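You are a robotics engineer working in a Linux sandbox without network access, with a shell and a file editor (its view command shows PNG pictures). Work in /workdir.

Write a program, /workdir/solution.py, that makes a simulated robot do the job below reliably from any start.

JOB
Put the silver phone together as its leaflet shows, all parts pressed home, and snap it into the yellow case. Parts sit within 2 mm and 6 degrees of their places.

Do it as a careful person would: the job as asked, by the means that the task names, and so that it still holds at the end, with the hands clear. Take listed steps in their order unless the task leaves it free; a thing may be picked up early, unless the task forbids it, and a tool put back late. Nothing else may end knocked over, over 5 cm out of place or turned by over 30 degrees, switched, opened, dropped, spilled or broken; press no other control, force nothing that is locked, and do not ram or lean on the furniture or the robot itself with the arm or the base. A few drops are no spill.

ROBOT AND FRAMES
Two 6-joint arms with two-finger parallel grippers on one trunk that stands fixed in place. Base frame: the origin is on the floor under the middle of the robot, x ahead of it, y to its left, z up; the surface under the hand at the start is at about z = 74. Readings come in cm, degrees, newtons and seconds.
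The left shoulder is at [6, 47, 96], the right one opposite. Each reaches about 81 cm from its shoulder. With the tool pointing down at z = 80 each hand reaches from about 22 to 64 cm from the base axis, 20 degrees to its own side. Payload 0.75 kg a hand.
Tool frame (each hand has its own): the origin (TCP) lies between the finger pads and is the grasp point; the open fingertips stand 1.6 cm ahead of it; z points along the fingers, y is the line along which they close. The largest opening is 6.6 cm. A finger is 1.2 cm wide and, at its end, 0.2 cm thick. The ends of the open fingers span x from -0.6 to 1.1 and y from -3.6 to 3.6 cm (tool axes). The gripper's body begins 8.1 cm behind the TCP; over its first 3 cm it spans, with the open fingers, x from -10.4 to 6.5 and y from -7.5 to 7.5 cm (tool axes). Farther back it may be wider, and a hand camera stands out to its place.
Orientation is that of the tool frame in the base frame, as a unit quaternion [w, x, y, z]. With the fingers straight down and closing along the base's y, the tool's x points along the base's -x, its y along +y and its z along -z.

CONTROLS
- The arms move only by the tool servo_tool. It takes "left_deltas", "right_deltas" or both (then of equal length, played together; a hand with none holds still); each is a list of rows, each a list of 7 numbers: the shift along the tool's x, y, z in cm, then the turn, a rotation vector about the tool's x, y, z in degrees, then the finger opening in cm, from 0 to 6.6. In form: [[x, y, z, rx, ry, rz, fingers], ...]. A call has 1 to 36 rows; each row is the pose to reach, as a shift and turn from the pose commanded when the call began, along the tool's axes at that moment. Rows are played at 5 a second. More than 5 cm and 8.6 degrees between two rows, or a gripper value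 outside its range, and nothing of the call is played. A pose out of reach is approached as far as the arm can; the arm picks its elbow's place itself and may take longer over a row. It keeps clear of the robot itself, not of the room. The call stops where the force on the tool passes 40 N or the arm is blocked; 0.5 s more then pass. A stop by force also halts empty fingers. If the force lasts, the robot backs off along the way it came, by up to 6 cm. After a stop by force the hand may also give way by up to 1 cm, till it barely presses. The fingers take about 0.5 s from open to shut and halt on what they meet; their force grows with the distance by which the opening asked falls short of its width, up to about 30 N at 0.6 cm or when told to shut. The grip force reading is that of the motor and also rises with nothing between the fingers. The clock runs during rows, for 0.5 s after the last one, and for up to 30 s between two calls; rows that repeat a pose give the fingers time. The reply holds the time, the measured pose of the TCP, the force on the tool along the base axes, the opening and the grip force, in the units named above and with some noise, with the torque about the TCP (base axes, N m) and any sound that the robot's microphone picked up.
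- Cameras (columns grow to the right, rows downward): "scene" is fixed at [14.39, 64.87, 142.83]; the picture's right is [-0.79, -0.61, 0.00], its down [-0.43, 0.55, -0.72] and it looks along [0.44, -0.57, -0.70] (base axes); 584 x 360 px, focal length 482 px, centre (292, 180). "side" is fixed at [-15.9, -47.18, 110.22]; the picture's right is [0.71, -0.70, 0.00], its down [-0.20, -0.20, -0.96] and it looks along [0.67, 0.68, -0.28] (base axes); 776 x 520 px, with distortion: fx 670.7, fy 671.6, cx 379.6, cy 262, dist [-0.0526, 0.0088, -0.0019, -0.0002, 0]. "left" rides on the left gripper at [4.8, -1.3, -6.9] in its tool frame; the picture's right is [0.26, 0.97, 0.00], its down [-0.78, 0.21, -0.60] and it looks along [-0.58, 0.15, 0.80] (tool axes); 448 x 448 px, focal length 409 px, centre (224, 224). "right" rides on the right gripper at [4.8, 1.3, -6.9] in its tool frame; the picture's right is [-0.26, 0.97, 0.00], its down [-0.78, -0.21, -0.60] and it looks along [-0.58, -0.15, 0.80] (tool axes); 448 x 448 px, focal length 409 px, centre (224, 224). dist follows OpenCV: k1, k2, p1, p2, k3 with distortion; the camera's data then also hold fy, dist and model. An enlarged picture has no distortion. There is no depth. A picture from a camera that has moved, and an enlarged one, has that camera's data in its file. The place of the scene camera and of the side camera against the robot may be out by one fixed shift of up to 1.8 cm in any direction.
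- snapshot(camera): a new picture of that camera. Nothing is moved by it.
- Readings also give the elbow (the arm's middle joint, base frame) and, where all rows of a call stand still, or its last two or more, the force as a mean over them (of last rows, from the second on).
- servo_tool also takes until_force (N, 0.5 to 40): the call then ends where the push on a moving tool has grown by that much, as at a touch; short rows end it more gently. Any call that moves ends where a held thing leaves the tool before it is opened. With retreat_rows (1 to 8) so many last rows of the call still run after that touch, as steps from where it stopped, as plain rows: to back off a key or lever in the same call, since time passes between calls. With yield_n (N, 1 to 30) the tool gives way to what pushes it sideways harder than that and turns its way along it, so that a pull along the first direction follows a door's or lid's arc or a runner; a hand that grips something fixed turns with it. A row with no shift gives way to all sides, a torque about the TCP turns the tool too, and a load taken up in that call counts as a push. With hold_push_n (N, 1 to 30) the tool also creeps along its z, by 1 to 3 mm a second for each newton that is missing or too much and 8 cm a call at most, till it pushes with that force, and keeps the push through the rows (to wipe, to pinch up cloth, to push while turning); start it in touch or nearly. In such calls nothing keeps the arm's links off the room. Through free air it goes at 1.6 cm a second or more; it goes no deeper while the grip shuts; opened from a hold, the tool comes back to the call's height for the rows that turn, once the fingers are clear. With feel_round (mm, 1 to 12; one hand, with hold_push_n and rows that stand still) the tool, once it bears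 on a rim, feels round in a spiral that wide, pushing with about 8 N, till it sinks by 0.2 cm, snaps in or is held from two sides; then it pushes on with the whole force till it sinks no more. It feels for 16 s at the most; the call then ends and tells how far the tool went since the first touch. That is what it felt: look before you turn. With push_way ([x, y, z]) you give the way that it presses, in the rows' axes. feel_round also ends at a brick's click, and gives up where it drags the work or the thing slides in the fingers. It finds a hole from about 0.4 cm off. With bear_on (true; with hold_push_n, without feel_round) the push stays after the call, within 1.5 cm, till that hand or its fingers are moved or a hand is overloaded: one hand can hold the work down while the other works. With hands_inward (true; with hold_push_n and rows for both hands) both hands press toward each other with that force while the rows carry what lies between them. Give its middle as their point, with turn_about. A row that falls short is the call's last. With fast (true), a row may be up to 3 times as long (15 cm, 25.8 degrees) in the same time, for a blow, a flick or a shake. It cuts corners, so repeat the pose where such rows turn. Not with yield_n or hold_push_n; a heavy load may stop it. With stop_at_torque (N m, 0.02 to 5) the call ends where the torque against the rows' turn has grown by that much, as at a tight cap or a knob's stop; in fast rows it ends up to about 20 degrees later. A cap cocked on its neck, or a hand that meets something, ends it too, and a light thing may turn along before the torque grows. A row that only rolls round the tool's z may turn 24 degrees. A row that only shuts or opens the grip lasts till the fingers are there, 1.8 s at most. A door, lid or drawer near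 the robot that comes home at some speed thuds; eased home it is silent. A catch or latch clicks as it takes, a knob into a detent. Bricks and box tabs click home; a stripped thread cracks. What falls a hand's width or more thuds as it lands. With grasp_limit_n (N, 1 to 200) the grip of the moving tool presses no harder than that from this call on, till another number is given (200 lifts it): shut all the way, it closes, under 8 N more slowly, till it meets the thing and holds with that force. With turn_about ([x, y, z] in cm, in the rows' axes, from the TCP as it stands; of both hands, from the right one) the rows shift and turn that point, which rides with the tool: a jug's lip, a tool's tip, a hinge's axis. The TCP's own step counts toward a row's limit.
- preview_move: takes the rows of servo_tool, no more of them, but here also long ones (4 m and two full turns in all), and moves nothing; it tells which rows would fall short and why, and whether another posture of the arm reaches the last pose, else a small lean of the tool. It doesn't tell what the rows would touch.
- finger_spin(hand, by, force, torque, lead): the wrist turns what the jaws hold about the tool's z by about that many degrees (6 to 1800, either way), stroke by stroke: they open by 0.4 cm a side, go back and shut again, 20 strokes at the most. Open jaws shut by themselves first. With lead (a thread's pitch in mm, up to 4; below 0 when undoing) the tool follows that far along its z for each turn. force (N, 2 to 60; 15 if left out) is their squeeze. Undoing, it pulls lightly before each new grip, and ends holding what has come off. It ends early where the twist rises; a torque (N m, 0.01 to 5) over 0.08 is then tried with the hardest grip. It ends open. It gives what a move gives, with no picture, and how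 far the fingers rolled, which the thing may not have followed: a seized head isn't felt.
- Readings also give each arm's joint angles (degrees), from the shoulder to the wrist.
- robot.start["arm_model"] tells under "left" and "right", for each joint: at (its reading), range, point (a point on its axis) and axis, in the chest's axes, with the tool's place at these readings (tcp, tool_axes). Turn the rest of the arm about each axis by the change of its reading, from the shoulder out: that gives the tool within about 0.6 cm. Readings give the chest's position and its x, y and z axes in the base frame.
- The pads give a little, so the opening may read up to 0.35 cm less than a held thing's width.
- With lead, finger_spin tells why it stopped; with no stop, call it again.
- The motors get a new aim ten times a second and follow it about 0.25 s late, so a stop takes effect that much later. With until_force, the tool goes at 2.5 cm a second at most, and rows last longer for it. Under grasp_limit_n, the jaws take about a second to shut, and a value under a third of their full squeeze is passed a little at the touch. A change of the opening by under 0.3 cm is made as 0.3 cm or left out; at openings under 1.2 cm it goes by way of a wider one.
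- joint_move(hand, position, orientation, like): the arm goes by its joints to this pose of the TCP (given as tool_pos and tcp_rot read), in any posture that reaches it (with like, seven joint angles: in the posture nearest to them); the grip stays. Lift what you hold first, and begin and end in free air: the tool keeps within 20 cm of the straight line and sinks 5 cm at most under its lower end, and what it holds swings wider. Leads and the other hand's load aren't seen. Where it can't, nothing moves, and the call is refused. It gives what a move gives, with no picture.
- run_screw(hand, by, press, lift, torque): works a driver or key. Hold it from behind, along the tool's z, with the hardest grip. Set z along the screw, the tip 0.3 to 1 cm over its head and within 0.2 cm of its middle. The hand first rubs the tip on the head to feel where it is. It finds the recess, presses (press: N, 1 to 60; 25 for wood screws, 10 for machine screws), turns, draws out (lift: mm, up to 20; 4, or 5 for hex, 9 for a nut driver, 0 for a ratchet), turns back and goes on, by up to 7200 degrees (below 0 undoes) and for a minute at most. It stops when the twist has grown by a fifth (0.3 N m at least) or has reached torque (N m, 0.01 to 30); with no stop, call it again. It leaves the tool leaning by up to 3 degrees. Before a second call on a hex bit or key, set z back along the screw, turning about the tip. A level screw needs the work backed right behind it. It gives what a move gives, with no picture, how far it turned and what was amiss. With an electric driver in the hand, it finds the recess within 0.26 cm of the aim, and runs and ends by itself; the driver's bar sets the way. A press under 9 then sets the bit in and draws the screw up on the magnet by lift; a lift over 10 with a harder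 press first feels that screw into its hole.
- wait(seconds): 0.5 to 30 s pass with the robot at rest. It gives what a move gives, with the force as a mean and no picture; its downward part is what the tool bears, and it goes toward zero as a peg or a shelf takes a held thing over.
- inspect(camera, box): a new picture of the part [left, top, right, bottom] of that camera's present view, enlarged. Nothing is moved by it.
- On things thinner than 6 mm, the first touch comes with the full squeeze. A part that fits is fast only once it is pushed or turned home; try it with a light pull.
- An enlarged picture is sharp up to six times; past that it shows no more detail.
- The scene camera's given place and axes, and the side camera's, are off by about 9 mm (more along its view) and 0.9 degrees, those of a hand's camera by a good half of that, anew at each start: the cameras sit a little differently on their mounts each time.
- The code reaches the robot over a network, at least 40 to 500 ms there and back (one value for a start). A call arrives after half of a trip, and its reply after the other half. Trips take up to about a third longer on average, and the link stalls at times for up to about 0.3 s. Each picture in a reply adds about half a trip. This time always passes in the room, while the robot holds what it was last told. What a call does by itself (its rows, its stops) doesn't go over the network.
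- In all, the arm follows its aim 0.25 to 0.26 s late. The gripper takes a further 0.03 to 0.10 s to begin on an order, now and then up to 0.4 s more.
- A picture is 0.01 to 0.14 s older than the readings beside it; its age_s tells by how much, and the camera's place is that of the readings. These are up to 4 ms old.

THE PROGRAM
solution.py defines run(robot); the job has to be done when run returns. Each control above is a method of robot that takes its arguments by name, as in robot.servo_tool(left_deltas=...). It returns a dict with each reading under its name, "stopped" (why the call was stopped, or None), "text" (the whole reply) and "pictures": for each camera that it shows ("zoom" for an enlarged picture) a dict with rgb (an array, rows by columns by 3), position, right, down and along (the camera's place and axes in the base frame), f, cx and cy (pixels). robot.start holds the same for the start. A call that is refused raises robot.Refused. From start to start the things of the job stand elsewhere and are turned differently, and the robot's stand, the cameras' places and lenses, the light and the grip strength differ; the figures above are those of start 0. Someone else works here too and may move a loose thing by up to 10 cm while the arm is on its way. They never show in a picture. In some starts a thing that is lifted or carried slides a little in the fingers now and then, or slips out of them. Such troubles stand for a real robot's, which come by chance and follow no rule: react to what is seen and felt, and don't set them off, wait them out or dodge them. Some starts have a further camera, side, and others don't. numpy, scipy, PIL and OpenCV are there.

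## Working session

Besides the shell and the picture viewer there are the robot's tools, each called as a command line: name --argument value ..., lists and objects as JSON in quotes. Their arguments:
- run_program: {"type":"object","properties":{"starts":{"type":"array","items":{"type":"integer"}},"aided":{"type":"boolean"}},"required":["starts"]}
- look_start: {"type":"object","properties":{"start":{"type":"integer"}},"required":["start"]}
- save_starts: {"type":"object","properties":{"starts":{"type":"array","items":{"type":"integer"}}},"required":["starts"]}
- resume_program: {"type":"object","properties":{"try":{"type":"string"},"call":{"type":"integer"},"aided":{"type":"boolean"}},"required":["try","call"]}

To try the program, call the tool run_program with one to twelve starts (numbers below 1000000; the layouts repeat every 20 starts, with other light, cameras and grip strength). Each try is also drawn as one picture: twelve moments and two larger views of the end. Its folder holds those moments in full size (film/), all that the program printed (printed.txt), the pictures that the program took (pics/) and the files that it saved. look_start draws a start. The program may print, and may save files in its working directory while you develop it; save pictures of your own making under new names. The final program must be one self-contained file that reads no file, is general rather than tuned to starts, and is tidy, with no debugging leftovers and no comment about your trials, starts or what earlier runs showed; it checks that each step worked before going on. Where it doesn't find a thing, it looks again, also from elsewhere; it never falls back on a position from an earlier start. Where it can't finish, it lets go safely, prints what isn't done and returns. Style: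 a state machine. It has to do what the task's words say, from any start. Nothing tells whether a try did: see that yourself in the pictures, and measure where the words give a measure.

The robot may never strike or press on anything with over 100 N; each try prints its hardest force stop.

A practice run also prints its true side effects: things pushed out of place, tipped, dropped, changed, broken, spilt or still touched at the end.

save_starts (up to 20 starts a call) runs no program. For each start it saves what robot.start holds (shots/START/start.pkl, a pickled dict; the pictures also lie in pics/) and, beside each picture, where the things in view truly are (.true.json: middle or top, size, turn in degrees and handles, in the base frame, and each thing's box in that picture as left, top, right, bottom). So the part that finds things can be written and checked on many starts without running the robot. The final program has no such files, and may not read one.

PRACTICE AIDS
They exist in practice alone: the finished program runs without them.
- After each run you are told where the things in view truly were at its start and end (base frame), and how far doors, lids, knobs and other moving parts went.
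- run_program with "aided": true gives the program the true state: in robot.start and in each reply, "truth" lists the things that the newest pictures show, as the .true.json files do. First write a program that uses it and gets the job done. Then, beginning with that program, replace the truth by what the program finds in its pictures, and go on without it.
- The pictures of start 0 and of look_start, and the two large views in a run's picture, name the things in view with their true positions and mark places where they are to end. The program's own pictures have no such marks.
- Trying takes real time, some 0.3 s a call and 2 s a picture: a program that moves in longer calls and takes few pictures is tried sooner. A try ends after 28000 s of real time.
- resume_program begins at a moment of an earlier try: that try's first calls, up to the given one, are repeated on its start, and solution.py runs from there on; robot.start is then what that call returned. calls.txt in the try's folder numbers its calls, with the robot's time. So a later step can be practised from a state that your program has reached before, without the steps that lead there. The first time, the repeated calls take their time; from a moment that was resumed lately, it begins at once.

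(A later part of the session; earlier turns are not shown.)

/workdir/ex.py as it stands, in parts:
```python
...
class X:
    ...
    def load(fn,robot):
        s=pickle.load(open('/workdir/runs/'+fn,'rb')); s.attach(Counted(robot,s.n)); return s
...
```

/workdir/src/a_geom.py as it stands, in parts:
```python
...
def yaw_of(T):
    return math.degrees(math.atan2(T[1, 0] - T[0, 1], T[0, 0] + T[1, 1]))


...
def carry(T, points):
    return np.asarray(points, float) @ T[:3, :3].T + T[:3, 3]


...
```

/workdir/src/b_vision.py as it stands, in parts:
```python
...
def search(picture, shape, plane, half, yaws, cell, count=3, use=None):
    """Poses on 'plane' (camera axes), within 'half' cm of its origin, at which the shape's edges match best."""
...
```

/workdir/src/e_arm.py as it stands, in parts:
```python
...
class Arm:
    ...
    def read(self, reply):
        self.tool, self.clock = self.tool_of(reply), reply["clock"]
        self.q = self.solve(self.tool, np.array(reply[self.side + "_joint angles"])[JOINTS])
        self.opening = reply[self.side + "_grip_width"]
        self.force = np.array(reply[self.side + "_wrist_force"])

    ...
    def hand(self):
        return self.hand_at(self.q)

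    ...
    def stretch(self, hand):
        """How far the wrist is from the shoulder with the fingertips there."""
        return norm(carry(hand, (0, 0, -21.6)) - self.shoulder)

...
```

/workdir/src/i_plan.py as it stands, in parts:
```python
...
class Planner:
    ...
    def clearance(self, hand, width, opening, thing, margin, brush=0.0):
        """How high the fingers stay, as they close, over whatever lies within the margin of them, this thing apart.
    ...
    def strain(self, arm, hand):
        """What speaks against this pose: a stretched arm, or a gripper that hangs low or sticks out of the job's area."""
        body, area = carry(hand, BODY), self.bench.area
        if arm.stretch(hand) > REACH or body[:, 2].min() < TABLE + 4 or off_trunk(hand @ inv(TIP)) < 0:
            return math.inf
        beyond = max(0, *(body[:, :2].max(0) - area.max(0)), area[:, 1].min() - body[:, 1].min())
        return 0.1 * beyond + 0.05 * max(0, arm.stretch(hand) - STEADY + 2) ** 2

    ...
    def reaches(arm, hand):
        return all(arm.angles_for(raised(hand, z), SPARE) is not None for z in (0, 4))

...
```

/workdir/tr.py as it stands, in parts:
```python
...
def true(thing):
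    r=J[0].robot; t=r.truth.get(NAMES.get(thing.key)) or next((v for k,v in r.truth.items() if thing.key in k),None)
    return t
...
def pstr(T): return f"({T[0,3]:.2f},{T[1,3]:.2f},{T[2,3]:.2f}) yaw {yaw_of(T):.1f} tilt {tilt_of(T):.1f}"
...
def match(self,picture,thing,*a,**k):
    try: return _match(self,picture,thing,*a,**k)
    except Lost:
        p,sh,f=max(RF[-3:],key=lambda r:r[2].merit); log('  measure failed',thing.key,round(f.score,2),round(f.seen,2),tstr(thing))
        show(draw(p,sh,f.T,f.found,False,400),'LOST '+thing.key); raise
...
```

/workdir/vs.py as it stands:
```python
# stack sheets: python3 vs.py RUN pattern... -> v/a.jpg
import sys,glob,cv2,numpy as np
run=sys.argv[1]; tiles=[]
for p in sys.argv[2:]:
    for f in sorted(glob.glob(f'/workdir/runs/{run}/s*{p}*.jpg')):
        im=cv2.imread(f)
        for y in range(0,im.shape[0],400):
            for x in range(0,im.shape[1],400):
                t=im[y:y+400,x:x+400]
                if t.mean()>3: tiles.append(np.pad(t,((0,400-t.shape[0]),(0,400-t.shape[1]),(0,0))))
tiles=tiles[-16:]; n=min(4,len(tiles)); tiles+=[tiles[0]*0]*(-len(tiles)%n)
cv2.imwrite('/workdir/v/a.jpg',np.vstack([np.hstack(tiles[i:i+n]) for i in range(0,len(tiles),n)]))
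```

View /workdir/runs/049_start13/film.png

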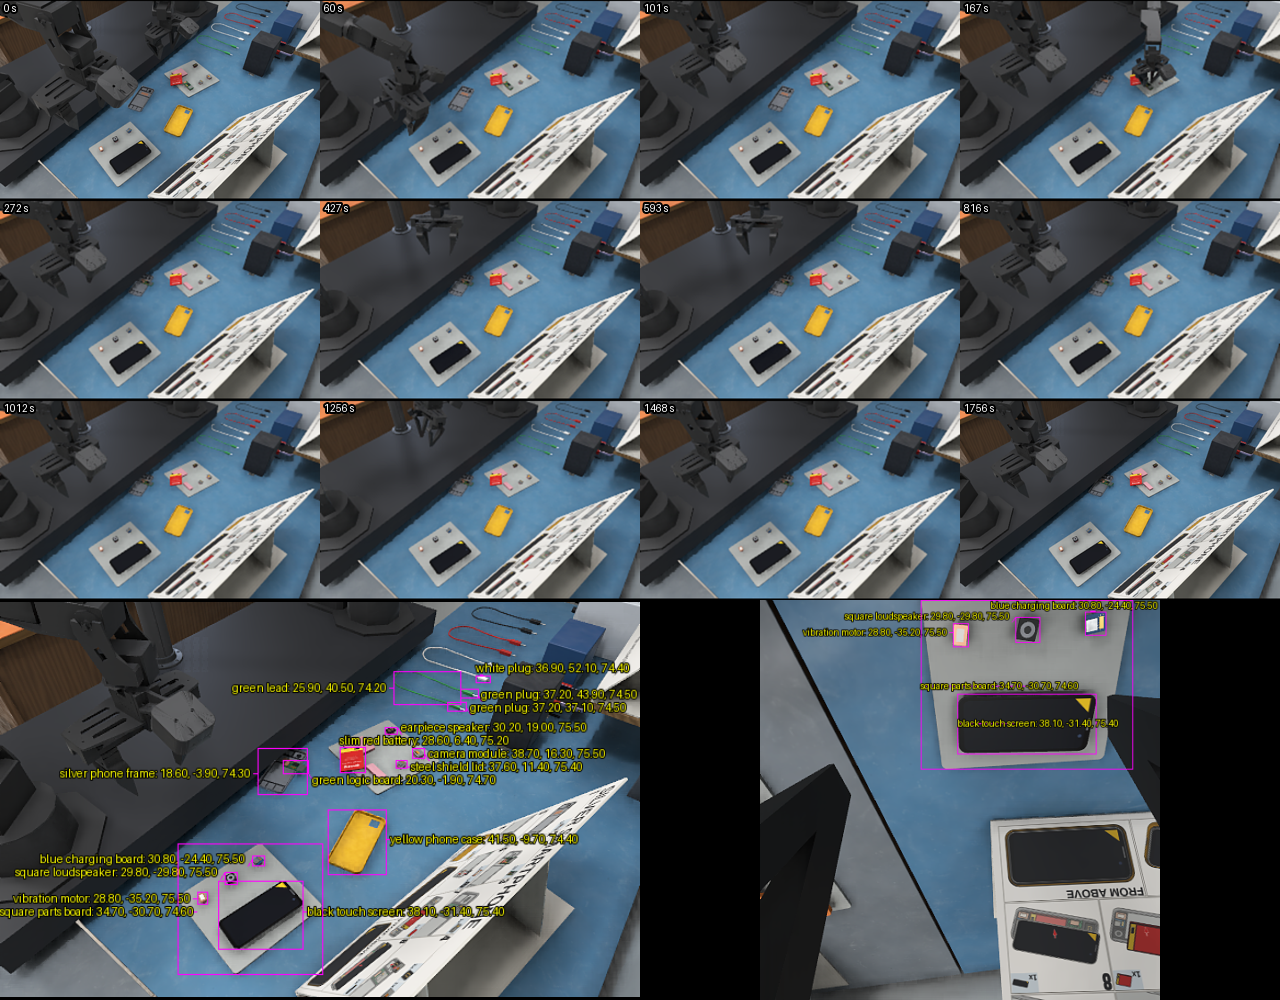

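```bash
cd /workdir && sed -n '/^\[6[0-9]\] t=/,/^\[209\] t=.*CHECK/p' runs/049_start13/log.txt | cut -c1-200 | head -70;  python3 vs.py 049_start13 0068 0071 0122 0125 0136
```

```text
[68] t=122 CHOOSE logic
  plan frame right turn 0 at [0.6  2.86 0.44] lean 12 room 1.4 bite 0.25 cost 7.89 site (30.00,-4.00,74.00) yaw -75.4 tilt 0.0 cpu 0.9
[68] t=122 GRASP logic
  measure failed frame 0.13 0.42 true [18.6, -3.9] z[74.0, 74.6] yaw -75.0 tilt 0
  TROUBLE the phone isn't where it was
[71] t=133 BACK_OFF logic
[71] t=133 CHOOSE logic
  [81] see frame s0.67 v1.00 (18.42,-4.04,74.03) yaw -75.0 tilt 0.5 moved [-7.   -3.35  0.04  0.33 -0.25  0.41] true [18.6, -3.9] z[74.0, 74.6] yaw -75.0 tilt 0
  plan logic left turn 90 at [-0.  -0.3 -0.2] lean 0 room 1.4 bite 0.29 cost 1.35 site (28.50,-4.00,74.00) yaw -107.7 tilt 0.0 cpu 3.1
[81] t=148 GRASP logic
  [85] see logic s0.91 v1.00 (34.24,6.61,75.37) yaw -107.5 tilt 0.4 moved [-0.01 -0.05  0.06  0.39 -0.03  0.22] true [34.6, 6.6] z[75.3, 75.6] yaw -108.0 tilt 0
  [87] see logic s0.88 v1.00 (34.25,6.61,75.36) yaw -107.4 tilt 0.0 moved [-0.01  0.01 -0.   -0.48  0.07  0.07] true [34.6, 6.6] z[75.3, 75.6] yaw -108.0 tilt 0
  [87] ease 0 calls [ 0.04 -0.06 -0.04 -0.1 ] -> [ 0.04 -0.06 -0.04 -0.1 ] -0.04109764655696324
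  [91] ease 3 calls [ 0.12 -0.01 -0.13 -0.14] -> [-0.04  0.03 -0.05 -0.04] -0.04528478657128687
  [92] follow logic s0.84 v1.00 [ 0.01 -0.01  0.02 -0.17 -0.31  0.01]
  [97] held s0.75 v0.88 moved [-0.01  0.03  0.05 -0.16  0.55  0.64] opening 2.13 (34.03,6.83,78.19) yaw -106.7 tilt 1.1 true [34.4, 6.8] z[78.0, 78.4] yaw -107.0 tilt 1
[97] t=179 LOWER logic
  [99] held s0.75 v0.88 moved [ 0.   -0.01  0.01  0.06 -0.14 -0.02] opening 2.13 (28.52,-3.82,78.74) yaw -107.5 tilt 0.2 true [28.8, -3.8] z[78.6, 78.9] yaw -108.0 tilt 0
  [102] ease 1 calls [-0.08  0.03 -0.35  0.1 ] -> [ 0.1  -0.06 -0.05 -0.14] -0.046036426018289944
  [107] see logic s0.95 v1.00 (28.39,-3.86,74.04) yaw -108.4 tilt 0.1 moved [-0.1  -0.15  0.04  0.03 -0.09 -0.74] true [28.7, -3.9] z[74.0, 74.3] yaw -109.0 tilt 0
[107] t=195 CHOOSE logic
  plan logic right turn -90 at [0.   1.55 0.32] lean -35 room 1.4 bite 0.13 cost 12.78 seat cpu 0.1
[107] t=195 GRASP logic
  [111] see logic s0.95 v0.73 (28.58,-3.80,74.02) yaw -108.5 tilt 0.2 moved [-0.11  0.16  0.02 -0.06 -0.17 -0.06] true [28.7, -3.9] z[74.0, 74.3] yaw -109.0 tilt 0
  [113] see logic s0.94 v0.94 (28.65,-3.83,74.05) yaw -108.6 tilt 0.0 moved [-0.    0.1   0.04 -0.02 -0.02 -0.12] true [28.7, -3.9] z[74.0, 74.3] yaw -109.0 tilt 0
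  [113] ease 0 calls [-0.01  0.02 -0.01  0.28] -> [-0.01  0.02 -0.01  0.28] -0.009640517316299224
  [116] ease 2 calls [ 0.05 -0.   -0.23  0.3 ] -> [ 0.1   0.06 -0.04 -0.01] -0.04051561791277436
  [117] follow logic s0.95 v0.94 [ 0.02  0.02 -0.02  0.01  0.08  0.04]
  [122] held s0.86 v0.79 moved [ 0.   -0.02  0.07 -0.19 -0.36  0.03] opening 2.16 (28.64,-4.02,78.13) yaw -108.6 tilt 0.6 true [28.8, -4.1] z[78.0, 78.4] yaw -109.0 tilt 1
[122] t=221 LOWER logic
  [123] stopped: stopped in row 10 (right hand): the held thing left the tool; the commanded pose is now the measured one
  TROUBLE stopped in row 10 (right hand): the held thing left the tool; the commanded pose is now the measured one
[123] t=225 BACK_OFF logic
[125] t=228 CHOOSE logic
  [136] see logic s0.89 v1.00 (20.15,-2.09,74.48) yaw -82.8 tilt 7.2 moved [ 1.57  2.24 -3.66  6.95 -1.23 -7.8 ] true [20.3, -1.9] z[74.3, 75.1] yaw -82.0 tilt 6
  plan logic right turn -90 at [0.   1.55 0.32] lean -35 room 1.4 bite 0.13 cost 12.78 seat cpu 2.8
[136] t=241 CHECK logic
  measure failed frame 0.57 0.54 true [18.6, -3.9] z[74.0, 74.6] yaw -75.0 tilt 0
  TROUBLE the phone isn't where it was
[138] t=249 BACK_OFF logic
[138] t=249 CHOOSE logic
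  [209] see frame s0.63 v1.00 (18.36,-3.92,74.12) yaw -75.0 tilt 0.2 moved [-0.01  0.03  0.12  0.   -0.15  0.08] true [18.6, -3.9] z[74.0, 74.6] yaw -75.0 tilt 0
  plan logic right turn -90 at [0.   1.55 0.32] lean -35 room 1.4 bite 0.13 cost 12.78 seat cpu 17.1
[209] t=408 CHECK logic
```

View /workdir/v/a.jpg

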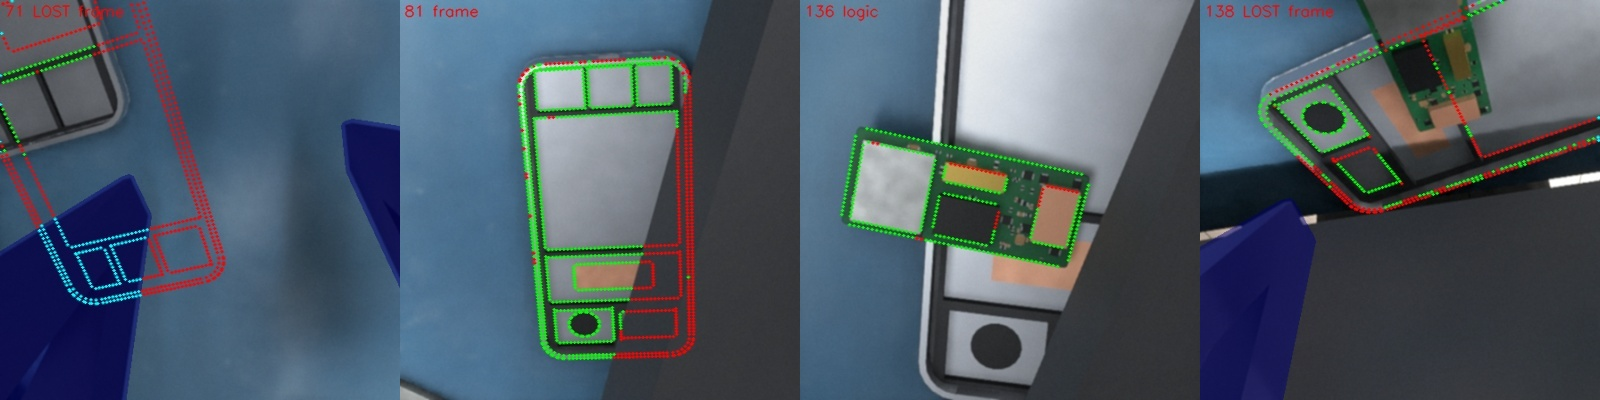

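```bash
cd /workdir && grep -n "battery\|case" runs/049_start16/log.txt | head -20 | cut -c1-200; sed -n '/^\[6[0-9]\] t=.*CHOOSE/,/^\[9[0-9]\] t=/p' runs/049_start16/log.txt | cut -c1-200 | head -30; cat > t30.py <<'P'
import sys,pickle; from dev import *
import tr,dev
job,name,truth=pickle.load(open(sys.argv[1],'rb')); b,p=job.bench,job.planner
t=[x for x in b.loose if x.key==sys.argv[2]][0]
print(tr.pstr(t.T),t.T[:3,2],[(o.key,tr.pstr(o.T)) for o in b.loose])
for arm in b.arms:
    for g in t.grasps:
        h=t.T@g.hand
        if arm.stretch(h)<60 and g.opening-g.width>0.5 and abs(g.hand[0,3])+abs(g.hand[1,3])<.1:
            print(arm.side,'turn',round(yaw_of(g.hand@DOWN)),'lean',g.lean,'stretch %.1f'%arm.stretch(h),'strain %.1f'%p.strain(arm,h),'body z %.1f'%carry(h,BODY)[:,2].min(),'reach',p.reaches(arm,h),'clear %.2f'%p.clearance(h,g.width,g.opening,t,.06,.12))
P
python3 t30.py runs/049_start16/ck_379.pkl battery; python3 vs.py 049_start16 0379
```

```text
11:  [60] see battery s0.99 v1.00 (59.42,7.49,74.81) yaw -1.8 tilt 10.7 moved [-0.35  0.08  0.42  2.27 -3.76  1.04] true [58.7, 7.5] z[74.1, 75.9] yaw -2.0 tilt 11
12:  [63] see case s0.85 v0.99 (56.14,8.59,73.97) yaw 116.6 tilt 0.4 moved [-0.04  0.05 -0.02 -0.06  0.26  0.02] true [55.4, 8.6] z[74.0, 74.9] yaw 117.0 tilt 0
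264:[379] t=582 CHOOSE battery
265:  TROUBLE there is no way to move the battery
266:[379] t=582 BACK_OFF battery
267:[379] t=582 CHOOSE battery
269:  [386] see battery s0.99 v1.00 (59.47,7.49,74.80) yaw -1.8 tilt 10.7 moved [ 0.01 -0.   -0.01 -0.07  0.02 -0.02] true [58.7, 7.5] z[74.1, 75.9] yaw -2.0 tilt 11
270:  TROUBLE there is no way to move the battery
271:[386] t=599 BACK_OFF battery
272:[386] t=599 CHOOSE battery
274:  [392] see battery s0.99 v1.00 (59.48,7.51,74.79) yaw -1.8 tilt 10.8 moved [ 0.    0.02 -0.02  0.05 -0.05  0.03] true [58.7, 7.5] z[74.1, 75.9] yaw -2.0 tilt 11
275:  TROUBLE there is no way to move the battery
276:[392] t=613 BACK_OFF battery
277:[392] t=613 CHOOSE battery
279:  [398] see battery s0.99 v1.00 (59.49,7.51,74.78) yaw -1.8 tilt 10.8 moved [ 0.01 -0.01 -0.02 -0.01  0.04 -0.01] true [58.7, 7.5] z[74.1, 75.9] yaw -2.0 tilt 11
280:  TROUBLE there is no way to move the battery
281:[398] t=627 BACK_OFF battery
282:[398] t=627 CHOOSE battery
284:  [404] see battery s0.99 v1.00 (59.48,7.52,74.81) yaw -1.8 tilt 10.8 moved [-0.01  0.02  0.03  0.04  0.01 -0.01] true [58.7, 7.5] z[74.1, 75.9] yaw -2.0 tilt 11
285:  TROUBLE there is no way to move the battery
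[66] t=103 CHOOSE logic
  plan camera left turn 0 at [-0.   -0.    0.11] lean 0 room 1.4 bite 0.29 cost 0.28 site (39.00,29.00,74.00) yaw 173.6 tilt 0.0 cpu 0.4
[66] t=103 GRASP logic
  measure failed camera 0.55 1.0 true [55.4, 35.2] z[75.3, 75.7] yaw -106.0 tilt 0
  TROUBLE the camera module isn't where it was
[69] t=112 BACK_OFF logic
[69] t=112 CHOOSE logic
  [78] see camera s0.95 v1.00 (56.14,35.18,75.28) yaw -105.8 tilt 1.1 moved [ -2.78 -10.28  -0.31   1.09  -1.7   80.58] true [55.4, 35.2] z[75.3, 75.7] yaw -106.0 tilt 0
  plan frame left turn 0 at [-0.   0.   0.2] lean 0 room 0.7 bite 0.43 cost 0.08 site (34.50,2.00,74.00) yaw -99.0 tilt 0.0 cpu 3.0
[78] t=124 GRASP logic
  measure failed frame 0.05 0.57 true [34.9, 4.2] z[74.0, 74.6] yaw -78.0 tilt 0
  TROUBLE the phone isn't where it was
[80] t=129 BACK_OFF logic
[80] t=129 CHOOSE logic
  [83] see frame s0.94 v1.00 (35.57,4.21,74.08) yaw -77.5 tilt 0.7 moved [ 7.07 -5.76  0.07  0.66  0.06  1.47] true [34.9, 4.2] z[74.0, 74.6] yaw -78.0 tilt 0
  plan frame left turn 0 at [-0.   0.   0.2] lean 0 room 0.7 bite 0.43 cost 0.08 site (34.50,2.00,74.00) yaw -97.6 tilt 0.0 cpu 1.7
[83] t=132 GRASP logic
  [85] see frame s0.98 v0.67 (35.61,4.19,74.01) yaw -77.6 tilt 0.2 moved [ 0.02  0.09  0.   -0.19 -0.11 -0.06] true [34.9, 4.2] z[74.0, 74.6] yaw -78.0 tilt 0
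  [87] see frame s0.98 v0.69 (35.61,4.23,73.98) yaw -77.6 tilt 0.1 moved [-0.04  0.02 -0.03 -0.13  0.04  0.01] true [34.9, 4.2] z[74.0, 74.6] yaw -78.0 tilt 0
  [87] ease 0 calls [-0.06  0.05 -0.02  0.06] -> [-0.06  0.05 -0.02  0.06] -0.02142118539896387
  [88] ease 0 calls [-0.08  0.07  0.01  0.12] -> [-0.08  0.07  0.01  0.12] 0.012177155330078904
  [89] follow frame s0.97 v0.71 [-0.    0.01  0.   -0.08  0.   -0.01]
  [94] held s0.97 v0.68 moved [0.01 0.   0.01 0.24 0.04 0.05] opening 5.81 (35.51,4.45,77.44) yaw -77.6 tilt 0.6 true [34.7, 4.4] z[77.4, 78.2] yaw -78.0 tilt 1
[94] t=147 LOWER logic
(59.46,7.49,74.81) yaw -1.8 tilt 10.7 [-0.17 -0.08  0.98] [('case', '(56.17,8.58,74.00) yaw 116.6 tilt 0.0'), ('frame', '(34.29,2.12,74.00) yaw -96.4 tilt 0.0'), ('speaker', '(35.26,-3.19,74.13) yaw -96.5 tilt 0.9'), ('battery', '(59.46,7.49,74.81) yaw -1.8 tilt 10.7'), ('screen', '(50.60,-15.17,75.29) yaw -115.2 tilt 0.0')]
left turn 0 lean -24 stretch 58.2 strain inf body z 78.8 reach False clear 0.10
left turn 0 lean -24 stretch 58.2 strain inf body z 78.8 reach False clear 0.10
left turn 0 lean -35 stretch 56.0 strain inf body z 76.7 reach False clear 0.30
left turn 0 lean -35 stretch 56.0 strain inf body z 76.7 reach False clear 0.33
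left turn 90 lean 24 stretch 59.8 strain inf body z 79.3 reach False clear 0.15
left turn 90 lean 24 stretch 59.8 strain inf body z 79.3 reach False clear 0.16
left turn 90 lean 35 stretch 58.3 strain inf body z 76.8 reach False clear 0.11
left turn 90 lean 35 stretch 58.3 strain inf body z 76.8 reach False clear 0.13
left turn 180 lean 24 stretch 58.2 strain inf body z 76.5 reach False clear 0.10
left turn 180 lean 24 stretch 58.2 strain inf body z 76.5 reach False clear 0.10
left turn 180 lean 35 stretch 56.0 strain inf body z 73.8 reach False clear 0.30
left turn 180 lean 35 stretch 56.0 strain inf body z 73.8 reach False clear 0.30
left turn -90 lean -24 stretch 59.8 strain inf body z 80.7 reach False clear 0.15
left turn -90 lean -24 stretch 59.8 strain inf body z 80.7 reach False clear 0.16
left turn -90 lean -35 stretch 58.3 strain inf body z 78.9 reach False clear 0.11
left turn -90 lean -35 stretch 58.3 strain inf body z 78.9 reach False clear 0.13
```

View /workdir/v/a.jpg

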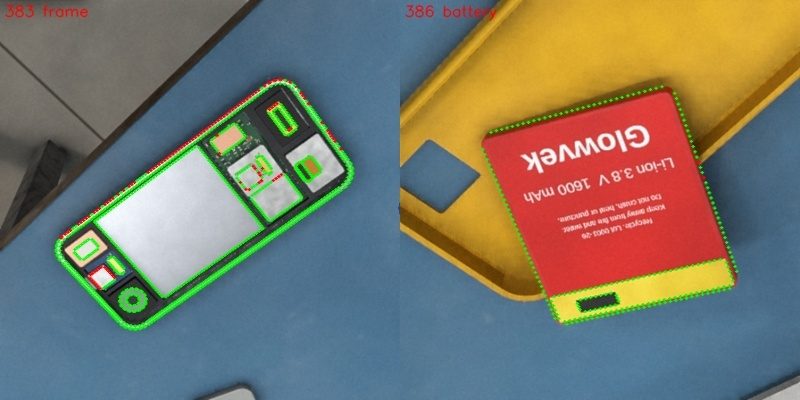

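```bash
cd /workdir && python3 - <<'P'
import glob,re,numpy as np
for d in sorted(glob.glob('runs/04[5-9]_start*')):
    try: L=open(d+'/log.txt').read().split('\n')
    except: continue
    st=''
    for l in L:
        m=re.match(r'\[(\d+)\] t=(\d+) (\w+) (\S+)',l)
        if m: st=m[3]+' '+m[4]
        if l.startswith('  plan'): th=l.split()[1]; pl=' '.join(l.split()[2:5])+' '+l[l.index('lean'):l.index('cost')]
        m=re.search(r'held s(\S+) v\S+ moved \[(.*?)\]',l)
        if m:
            v=np.array(m[2].split(),float)
            if np.abs(v[:3]).max()>.15 or np.abs(v[3:]).max()>3: print(d[5:],st,th,pl,'s',m[1],v)
        if 'TROUBLE' in l and ('left the tool' in l or 'slipped' in l or "isn't where" in l and 'CHECK' not in st): print(d[5:],st,th,pl,'**',l.strip()[8:60])
P
python3 - <<'P'
import json,glob
for n in range(20):
    f=glob.glob(f'/workdir/shots/{n}/pics/*scene*.true.json') or glob.glob(f'/workdir/shots/{n}/**/*scene*.true.json',recursive=True)
    T={}
    for g in glob.glob(f'/workdir/shots/{n}/**/*.true.json',recursive=True):
        d=json.load(open(g)); d=d if isinstance(d,list) else d.get('things',d)
        for t in d: T[t['name']]=t
    print(n,[(k.split()[-1],T[k]['centre'][:2],T[k]['yaw']) for k in ('silver phone frame','yellow phone case','slim red battery') if k in T])
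P
```

```text
047_start13 LOWER charger charger right turn 0 lean 0  s 0.80 [ 0.03 -0.   -0.03  1.31 -3.28  0.54]
047_start13 LOWER charger charger right turn 0 lean 0  s 0.75 [ 0.    0.01  0.14 -1.58 -9.35 -0.58]
047_start13 LOWER charger charger right turn 0 lean 0  s 0.79 [-0.05  0.03  0.05  3.5   6.76  0.8 ]
047_start13 LOWER charger charger right turn 0 lean 0  s 0.84 [ 0.04 -0.05 -0.15 -3.44  3.63 -1.43]
047_start4 GRASP shield shield left turn 0 lean -12  s 0.70 [ 0.19  0.05 -0.28 -0.86 -2.48 -0.73]
047_start4 LOWER shield shield left turn 0 lean -12  s 0.88 [-0.2  -0.06  0.26  1.31  2.84  0.84]
047_start4 LOWER earpiece earpiece left turn 180 lean 0  ** stopped in row 20 (left hand): the held thing left t
047_start4 GRASP camera camera left turn 0 lean 0  s 0.90 [0.07 0.   0.19 0.87 0.46 0.41]
047_start4 LOWER motor motor right turn 180 lean 0  s 0.96 [-0.01 -0.   -0.16 -1.18  0.76  0.51]
047_start4 GRASP battery case right turn 0 lean 0  ** the yellow case isn't where it was
047_start4 GRASP frame frame right turn 0 lean -12  s 0.95 [ 0.05 -0.07 -0.17 -0.32  1.61 -1.58]
047_start6 LOWER earpiece earpiece left turn 0 lean 0  ** stopped in row 12 (left hand): the held thing left t
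047_start7 LOWER charger charger right turn 0 lean 0  s 0.87 [ 0.03 -0.    0.    0.18 -4.11  0.38]
047_start9 GRASP charger charger right turn 0 lean 0  s 0.74 [-0.05 -0.04 -0.02 -4.57  0.85 -1.59]
048_start10 GRASP logic frame right turn 180 lean 0 room 0.7 bite 0.43  ** the phone isn't where it was
048_start10 LOWER earpiece earpiece left turn -90 lean -12 room 0.3 bite 0.24  ** the phone isn't where it was
048_start12 GRASP shield shield left turn -90 lean 0 room 1.4 bite 0.29  ** stopped in row 4 (left hand): the held thing left th
048_start12 LOWER shield shield left turn 90 lean 0 room 1.4 bite 0.29  s 0.80 [ 0.02 -0.06  0.13  7.48 -2.12 -0.9 ]
048_start12 LOWER shield shield left turn 90 lean 0 room 1.4 bite 0.29  s 0.79 [-0.01  0.01 -0.06 -6.73  0.29  0.47]
048_start12 LOWER earpiece earpiece left turn 90 lean 12 room 0.3 bite 0.24  ** the phone isn't where it was
048_start3 GRASP logic frame right turn 0 lean 0 room 0.7 bite 0.43  ** the phone isn't where it was
048_start3 LOWER logic frame right turn 0 lean 0 room 0.7 bite 0.43  ** stopped in row 5 (right hand): the held thing left t
048_start3 GRASP earpiece earpiece right turn 0 lean 12 room 0.3 bite 0.08  ** stopped in row 4 (right hand): the held thing left t
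048_start3 GRASP earpiece earpiece right turn 180 lean -12 room 0.3 bite 0.08  ** stopped in row 4 (right hand): the held thing left t
048_start3 GRASP earpiece earpiece right turn 0 lean 0 room 0.3 bite 0.09  s 0.99 [-0.16  0.   -0.21  0.22 17.01 -0.5 ]
048_start3 LOWER earpiece earpiece right turn 0 lean 0 room 0.3 bite 0.09  ** stopped in row 4 (right hand): the held thing left t
049_start1 LOWER speaker speaker right turn 0 lean 0 room 1.4 bite 0.29  ** stopped in row 7 (right hand): the held thing left t
049_start1 LOWER screen screen right turn 180 lean -12 room 0.9 bite 0.29  ** stopped in row 4 (right hand): the held thing left t
049_start11 GRASP logic frame left turn 0 lean 0 room 0.7 bite 0.43  ** the phone isn't where it was
049_start11 LOWER shield shield left turn 0 lean 0 room 1.4 bite 0.29  s 0.90 [ 0.01 -0.01  0.03 -1.77 -3.72 -1.13]
049_start11 GRASP frame frame left turn 180 lean 0 room 0.7 bite 0.43  s 0.99 [-0.19  0.01 -0.06 -0.14 -1.29  0.61]
049_start13 GRASP logic frame right turn 0 lean 12 room 1.4 bite 0.25  ** the phone isn't where it was
049_start13 LOWER logic logic right turn -90 lean -35 room 1.4 bite 0.13  ** stopped in row 10 (right hand): the held thing left 
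049_start16 GRASP logic camera left turn 0 lean 0 room 1.4 bite 0.29  ** the camera module isn't where it was
049_start16 GRASP logic frame left turn 0 lean 0 room 0.7 bite 0.43  ** the phone isn't where it was
049_start16 GRASP charger charger right turn 0 lean 0 room 1.4 bite 0.29  s 0.84 [ 0.1  -0.01 -0.24 -0.69  0.4  -0.5 ]
049_start6 GRASP shield shield left turn -90 lean 0 room 1.4 bite 0.29  s 0.82 [ 0.06 -0.1  -0.19 -1.75 -0.41 -0.17]
049_start6 LOWER battery battery left turn -90 lean 12 room 0.7 bite 0.24  ** stopped in row 14 (left hand): the held thing left t
049_start7 GRASP charger charger right turn 0 lean 0 room 1.4 bite 0.28  s 0.87 [-0.    0.12  0.09 -5.13  1.61  1.64]
049_start7 LOWER charger charger right turn 0 lean 0 room 1.4 bite 0.28  s 0.78 [ 0.05 -0.02 -0.04 -3.29 -4.75 -1.29]
049_start7 LOWER charger charger right turn 0 lean 0 room 1.4 bite 0.28  s 0.77 [-0.03  0.    0.02  0.12  4.1   0.21]
0 [('frame', [34.5, 6.3], -106.0), ('case', [48.8, 7.9], -98.0), ('battery', [46.9, -4.6], -10.0)]
1 [('frame', [35.0, 9.3], -96.0), ('case', [51.6, -1.9], 92.0), ('battery', [33.7, 18.9], -131.0)]
2 [('frame', [27.9, -0.6], -94.0), ('case', [37.8, -0.3], -79.0), ('battery', [40.8, 2.6], -69.0)]
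3 [('frame', [37.8, -6.8], -90.0), ('case', [51.4, -5.6], -43.0), ('battery', [40.9, 8.8], 12.0)]
4 [('frame', [36.3, -16.1], -84.0), ('case', [50.7, -6.8], 151.0), ('battery', [52.5, -1.6], 72.0)]
5 [('frame', [43.5, -5.2], -110.0), ('case', [56.6, -5.9], -89.0), ('battery', [36.1, 11.1], -158.0)]
6 [('frame', [41.8, 3.6], -105.0), ('case', [52.9, 3.9], -93.0), ('battery', [55.8, 6.5], -159.0)]
7 [('frame', [36.1, -2.5], -86.0), ('case', [51.9, -0.3], -65.0), ('battery', [51.8, 6.3], -178.0)]
8 [('frame', [44.3, -3.4], -77.0), ('case', [54.5, -4.5], -92.0), ('battery', [47.6, -19.9], 66.0)]
9 [('frame', [29.4, -6.4], -80.0), ('case', [48.3, -5.9], -89.0), ('battery', [55.4, 30.1], 77.0)]
10 [('frame', [29.1, -7.2], -106.0), ('case', [46.7, -8.4], -98.0), ('battery', [35.8, 20.2], 13.0)]
11 [('frame', [29.1, 6.1], -72.0), ('case', [43.1, 6.1], -88.0), ('battery', [30.1, 6.3], 0.0)]
12 [('frame', [32.8, 7.4], -91.0), ('case', [44.7, 6.7], -85.0), ('battery', [24.4, 14.8], -143.0)]
13 [('frame', [23.7, -9.8], -76.0), ('case', [41.5, -9.7], -78.0), ('battery', [28.7, 6.5], 129.0)]
14 [('frame', [40.3, 0.9], -92.0), ('case', [57.2, 0.0], 117.0), ('battery', [35.3, 12.4], 84.0)]
15 [('frame', [27.6, 6.4], -89.0), ('case', [40.7, 5.9], 147.0), ('battery', [43.1, -5.8], 84.0)]
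16 [('frame', [39.2, 12.2], -79.0), ('case', [55.4, 8.6], 117.0), ('battery', [58.7, 7.5], -2.0)]
17 [('frame', [34.5, -7.9], -88.0), ('case', [44.3, -5.9], -74.0), ('battery', [34.9, 25.7], -136.0)]
18 [('frame', [38.4, 0.6], -78.0), ('case', [51.1, 1.8], -87.0), ('battery', [50.0, 31.0], 169.0)]
19 [('frame', [29.4, -3.5], -125.0), ('case', [43.3, -4.7], -78.0), ('battery', [26.8, 0.8], -108.0)]
```

```bash
cd /workdir && head -14 runs/049_start16/log.txt | cut -c1-170; sed -n 1,75p src/b_vision.py; python3 vs.py 049_start16 0000
```

```text
[0] t=0 SURVEY logic
  [24] see screen s0.96 v1.00 (50.54,-15.16,75.25) yaw -115.3 tilt 0.0  true [49.8, -15.2] z[75.3, 75.6] yaw -115.0 tilt 0
  [37] see speaker s1.00 v1.00 (42.67,-11.91,75.33) yaw 55.6 tilt 0.4  true [42.0, -11.9] z[75.3, 75.7] yaw -124.0 tilt 0
  [40] see charger s0.77 v1.00 (44.77,-6.80,75.29) yaw -104.1 tilt 0.2  true [44.0, -6.8] z[75.3, 75.7] yaw -104.0 tilt 0
  [41] see motor s1.00 v1.00 (40.60,-17.00,75.33) yaw -32.3 tilt 0.6  true [39.9, -17.0] z[75.3, 75.7] yaw -32.0 tilt 0
  [45] see logic s0.95 v1.00 (53.88,24.83,75.30) yaw -96.7 tilt 0.1  true [53.2, 24.8] z[75.3, 75.6] yaw -97.0 tilt 0
  [49] see camera s0.71 v1.00 (52.20,25.28,75.45) yaw 173.6 tilt 1.0  true [55.4, 35.2] z[75.3, 75.7] yaw -106.0 tilt 0
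  [50] see earpiece s1.00 v1.00 (47.13,36.24,75.41) yaw -7.0 tilt 2.2  true [46.4, 36.2] z[75.3, 75.7] yaw -7.0 tilt 0
  [51] see shield s0.90 v1.00 (55.96,30.08,75.21) yaw -81.4 tilt 1.5  true [55.2, 30.1] z[75.3, 75.4] yaw -83.0 tilt 0
  [51] see riser s0.83 v1.00 (46.09,27.51,74.48) yaw -96.5 tilt 0.0  
  [60] see battery s0.99 v1.00 (59.42,7.49,74.81) yaw -1.8 tilt 10.7 moved [-0.35  0.08  0.42  2.27 -3.76  1.04] true [58.7, 7.5] z[74.1, 75.9] yaw -2.0 tilt 11
  [63] see case s0.85 v0.99 (56.14,8.59,73.97) yaw 116.6 tilt 0.4 moved [-0.04  0.05 -0.02 -0.06  0.26  0.02] true [55.4, 8.6] z[74.0, 74.9] yaw 117.0 tilt 0
  [66] see frame s0.96 v1.00 (39.87,12.23,74.03) yaw -79.0 tilt 0.2 moved [-0.01  0.03 -0.08  0.65  0.43  0.29] true [39.2, 12.2] z[74.0, 74.6] yaw -79.0 tilt 0
[66] t=103 CHOOSE logic


# ---------------------------------------------------------------- outlines in pictures

# How the inside of an outline differs in colour from what lies round it.
CONTRAST = {
    "any": (0, 0, 0), "light": (.33, .33, .33), "dark": (-.33, -.33, -.33), "yellow": (.4, .4, -.8),
    "red": (.8, -.4, -.4), "warm": (.7, 0, -.7), "green": (-.9, 1.2, -.3), "blue": (-.7, 0, .7),
}
KEYS = list(CONTRAST)
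WEIGHTS = np.array(list(CONTRAST.values()), np.float32)


def box(x, y, sx, sy, r=0.0):
    """Corners, anticlockwise, of a rectangle with rounded corners."""
    points = []
    for k, (a, b) in enumerate([(1, 1), (-1, 1), (-1, -1), (1, -1)]):
        for t in np.radians(90 * k + (np.linspace(0, 90, 7) if r > 0.3 else np.array([0, 90] if r else [0]))):
            points.append((x + a * (sx / 2 - r) + r * math.cos(t), y + b * (sy / 2 - r) + r * math.sin(t)))
    return np.array(points)


def disc(x, y, r):
    t = np.linspace(0, 2 * math.pi, 16, endpoint=False)
    return np.c_[x + r * np.cos(t), y + r * np.sin(t)]


@dataclass
class Outline:
    """A closed edge at height z. A wall below it ends at 'foot'; seen from its open side, the edge shows there."""
    corners: np.ndarray
    z: float
    contrast: str
    foot: float = None
    hollow: bool = False
    tag: str = ""
    weight: float = 1.0


class Shape:
    """Points along a thing's outlines, and the blocks (low and high corner) of it that can hide them."""

    def __init__(self, outlines, spacing, blocks=(), counts=None):
        rows, self.tags, self.counts = [], [], []
        for o in outlines:
            for a, b in zip(o.corners, np.roll(o.corners, -1, axis=0)):
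                length = norm(b - a)
                n = counts[len(self.counts)] if counts else int(length / spacing + 0.5) * (length > 0.17)
                self.counts.append(n)
                for k in range(n):
                    along = (b - a) / length
                    p = (a + b) / 2 + along * (k - (n - 1) / 2) * (length - min(0.1, length / 2)) / n
                    rows.append([*p, o.z, o.z if o.foot is None else o.foot, along[1], -along[0],
                                 -1 if o.hollow else 1, KEYS.index(o.contrast), o.weight])
                    self.tags.append(o.tag)
        rows = np.array(rows)
        self.top, self.foot, self.side = rows[:, :3], rows[:, 3], rows[:, 6]
        self.out = np.c_[rows[:, 4:6], np.zeros(len(rows))]
        self.along = np.cross([0, 0, 1], self.out)
        self.key, self.weight = rows[:, 7].astype(int), rows[:, 8]
        self.tags = np.array(self.tags)
        self.blocks = np.array(blocks, float).reshape(-1, 2, 3)

    def seen_from(self, eye):
        """The edge points as they show from this place, and which of them are in plain view."""
        points = self.top.copy()
        facing = self.side * np.einsum("ij,ij->i", eye - points, self.out) > 0
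        points[facing, 2] = self.foot[facing]
        return points, ~hidden(points, eye, self.blocks)


def hidden(points, eye, blocks):
    ray = eye - points
    ray[np.abs(ray) < 1e-9] = 1e-9
    gone = np.zeros(len(points), bool)
```

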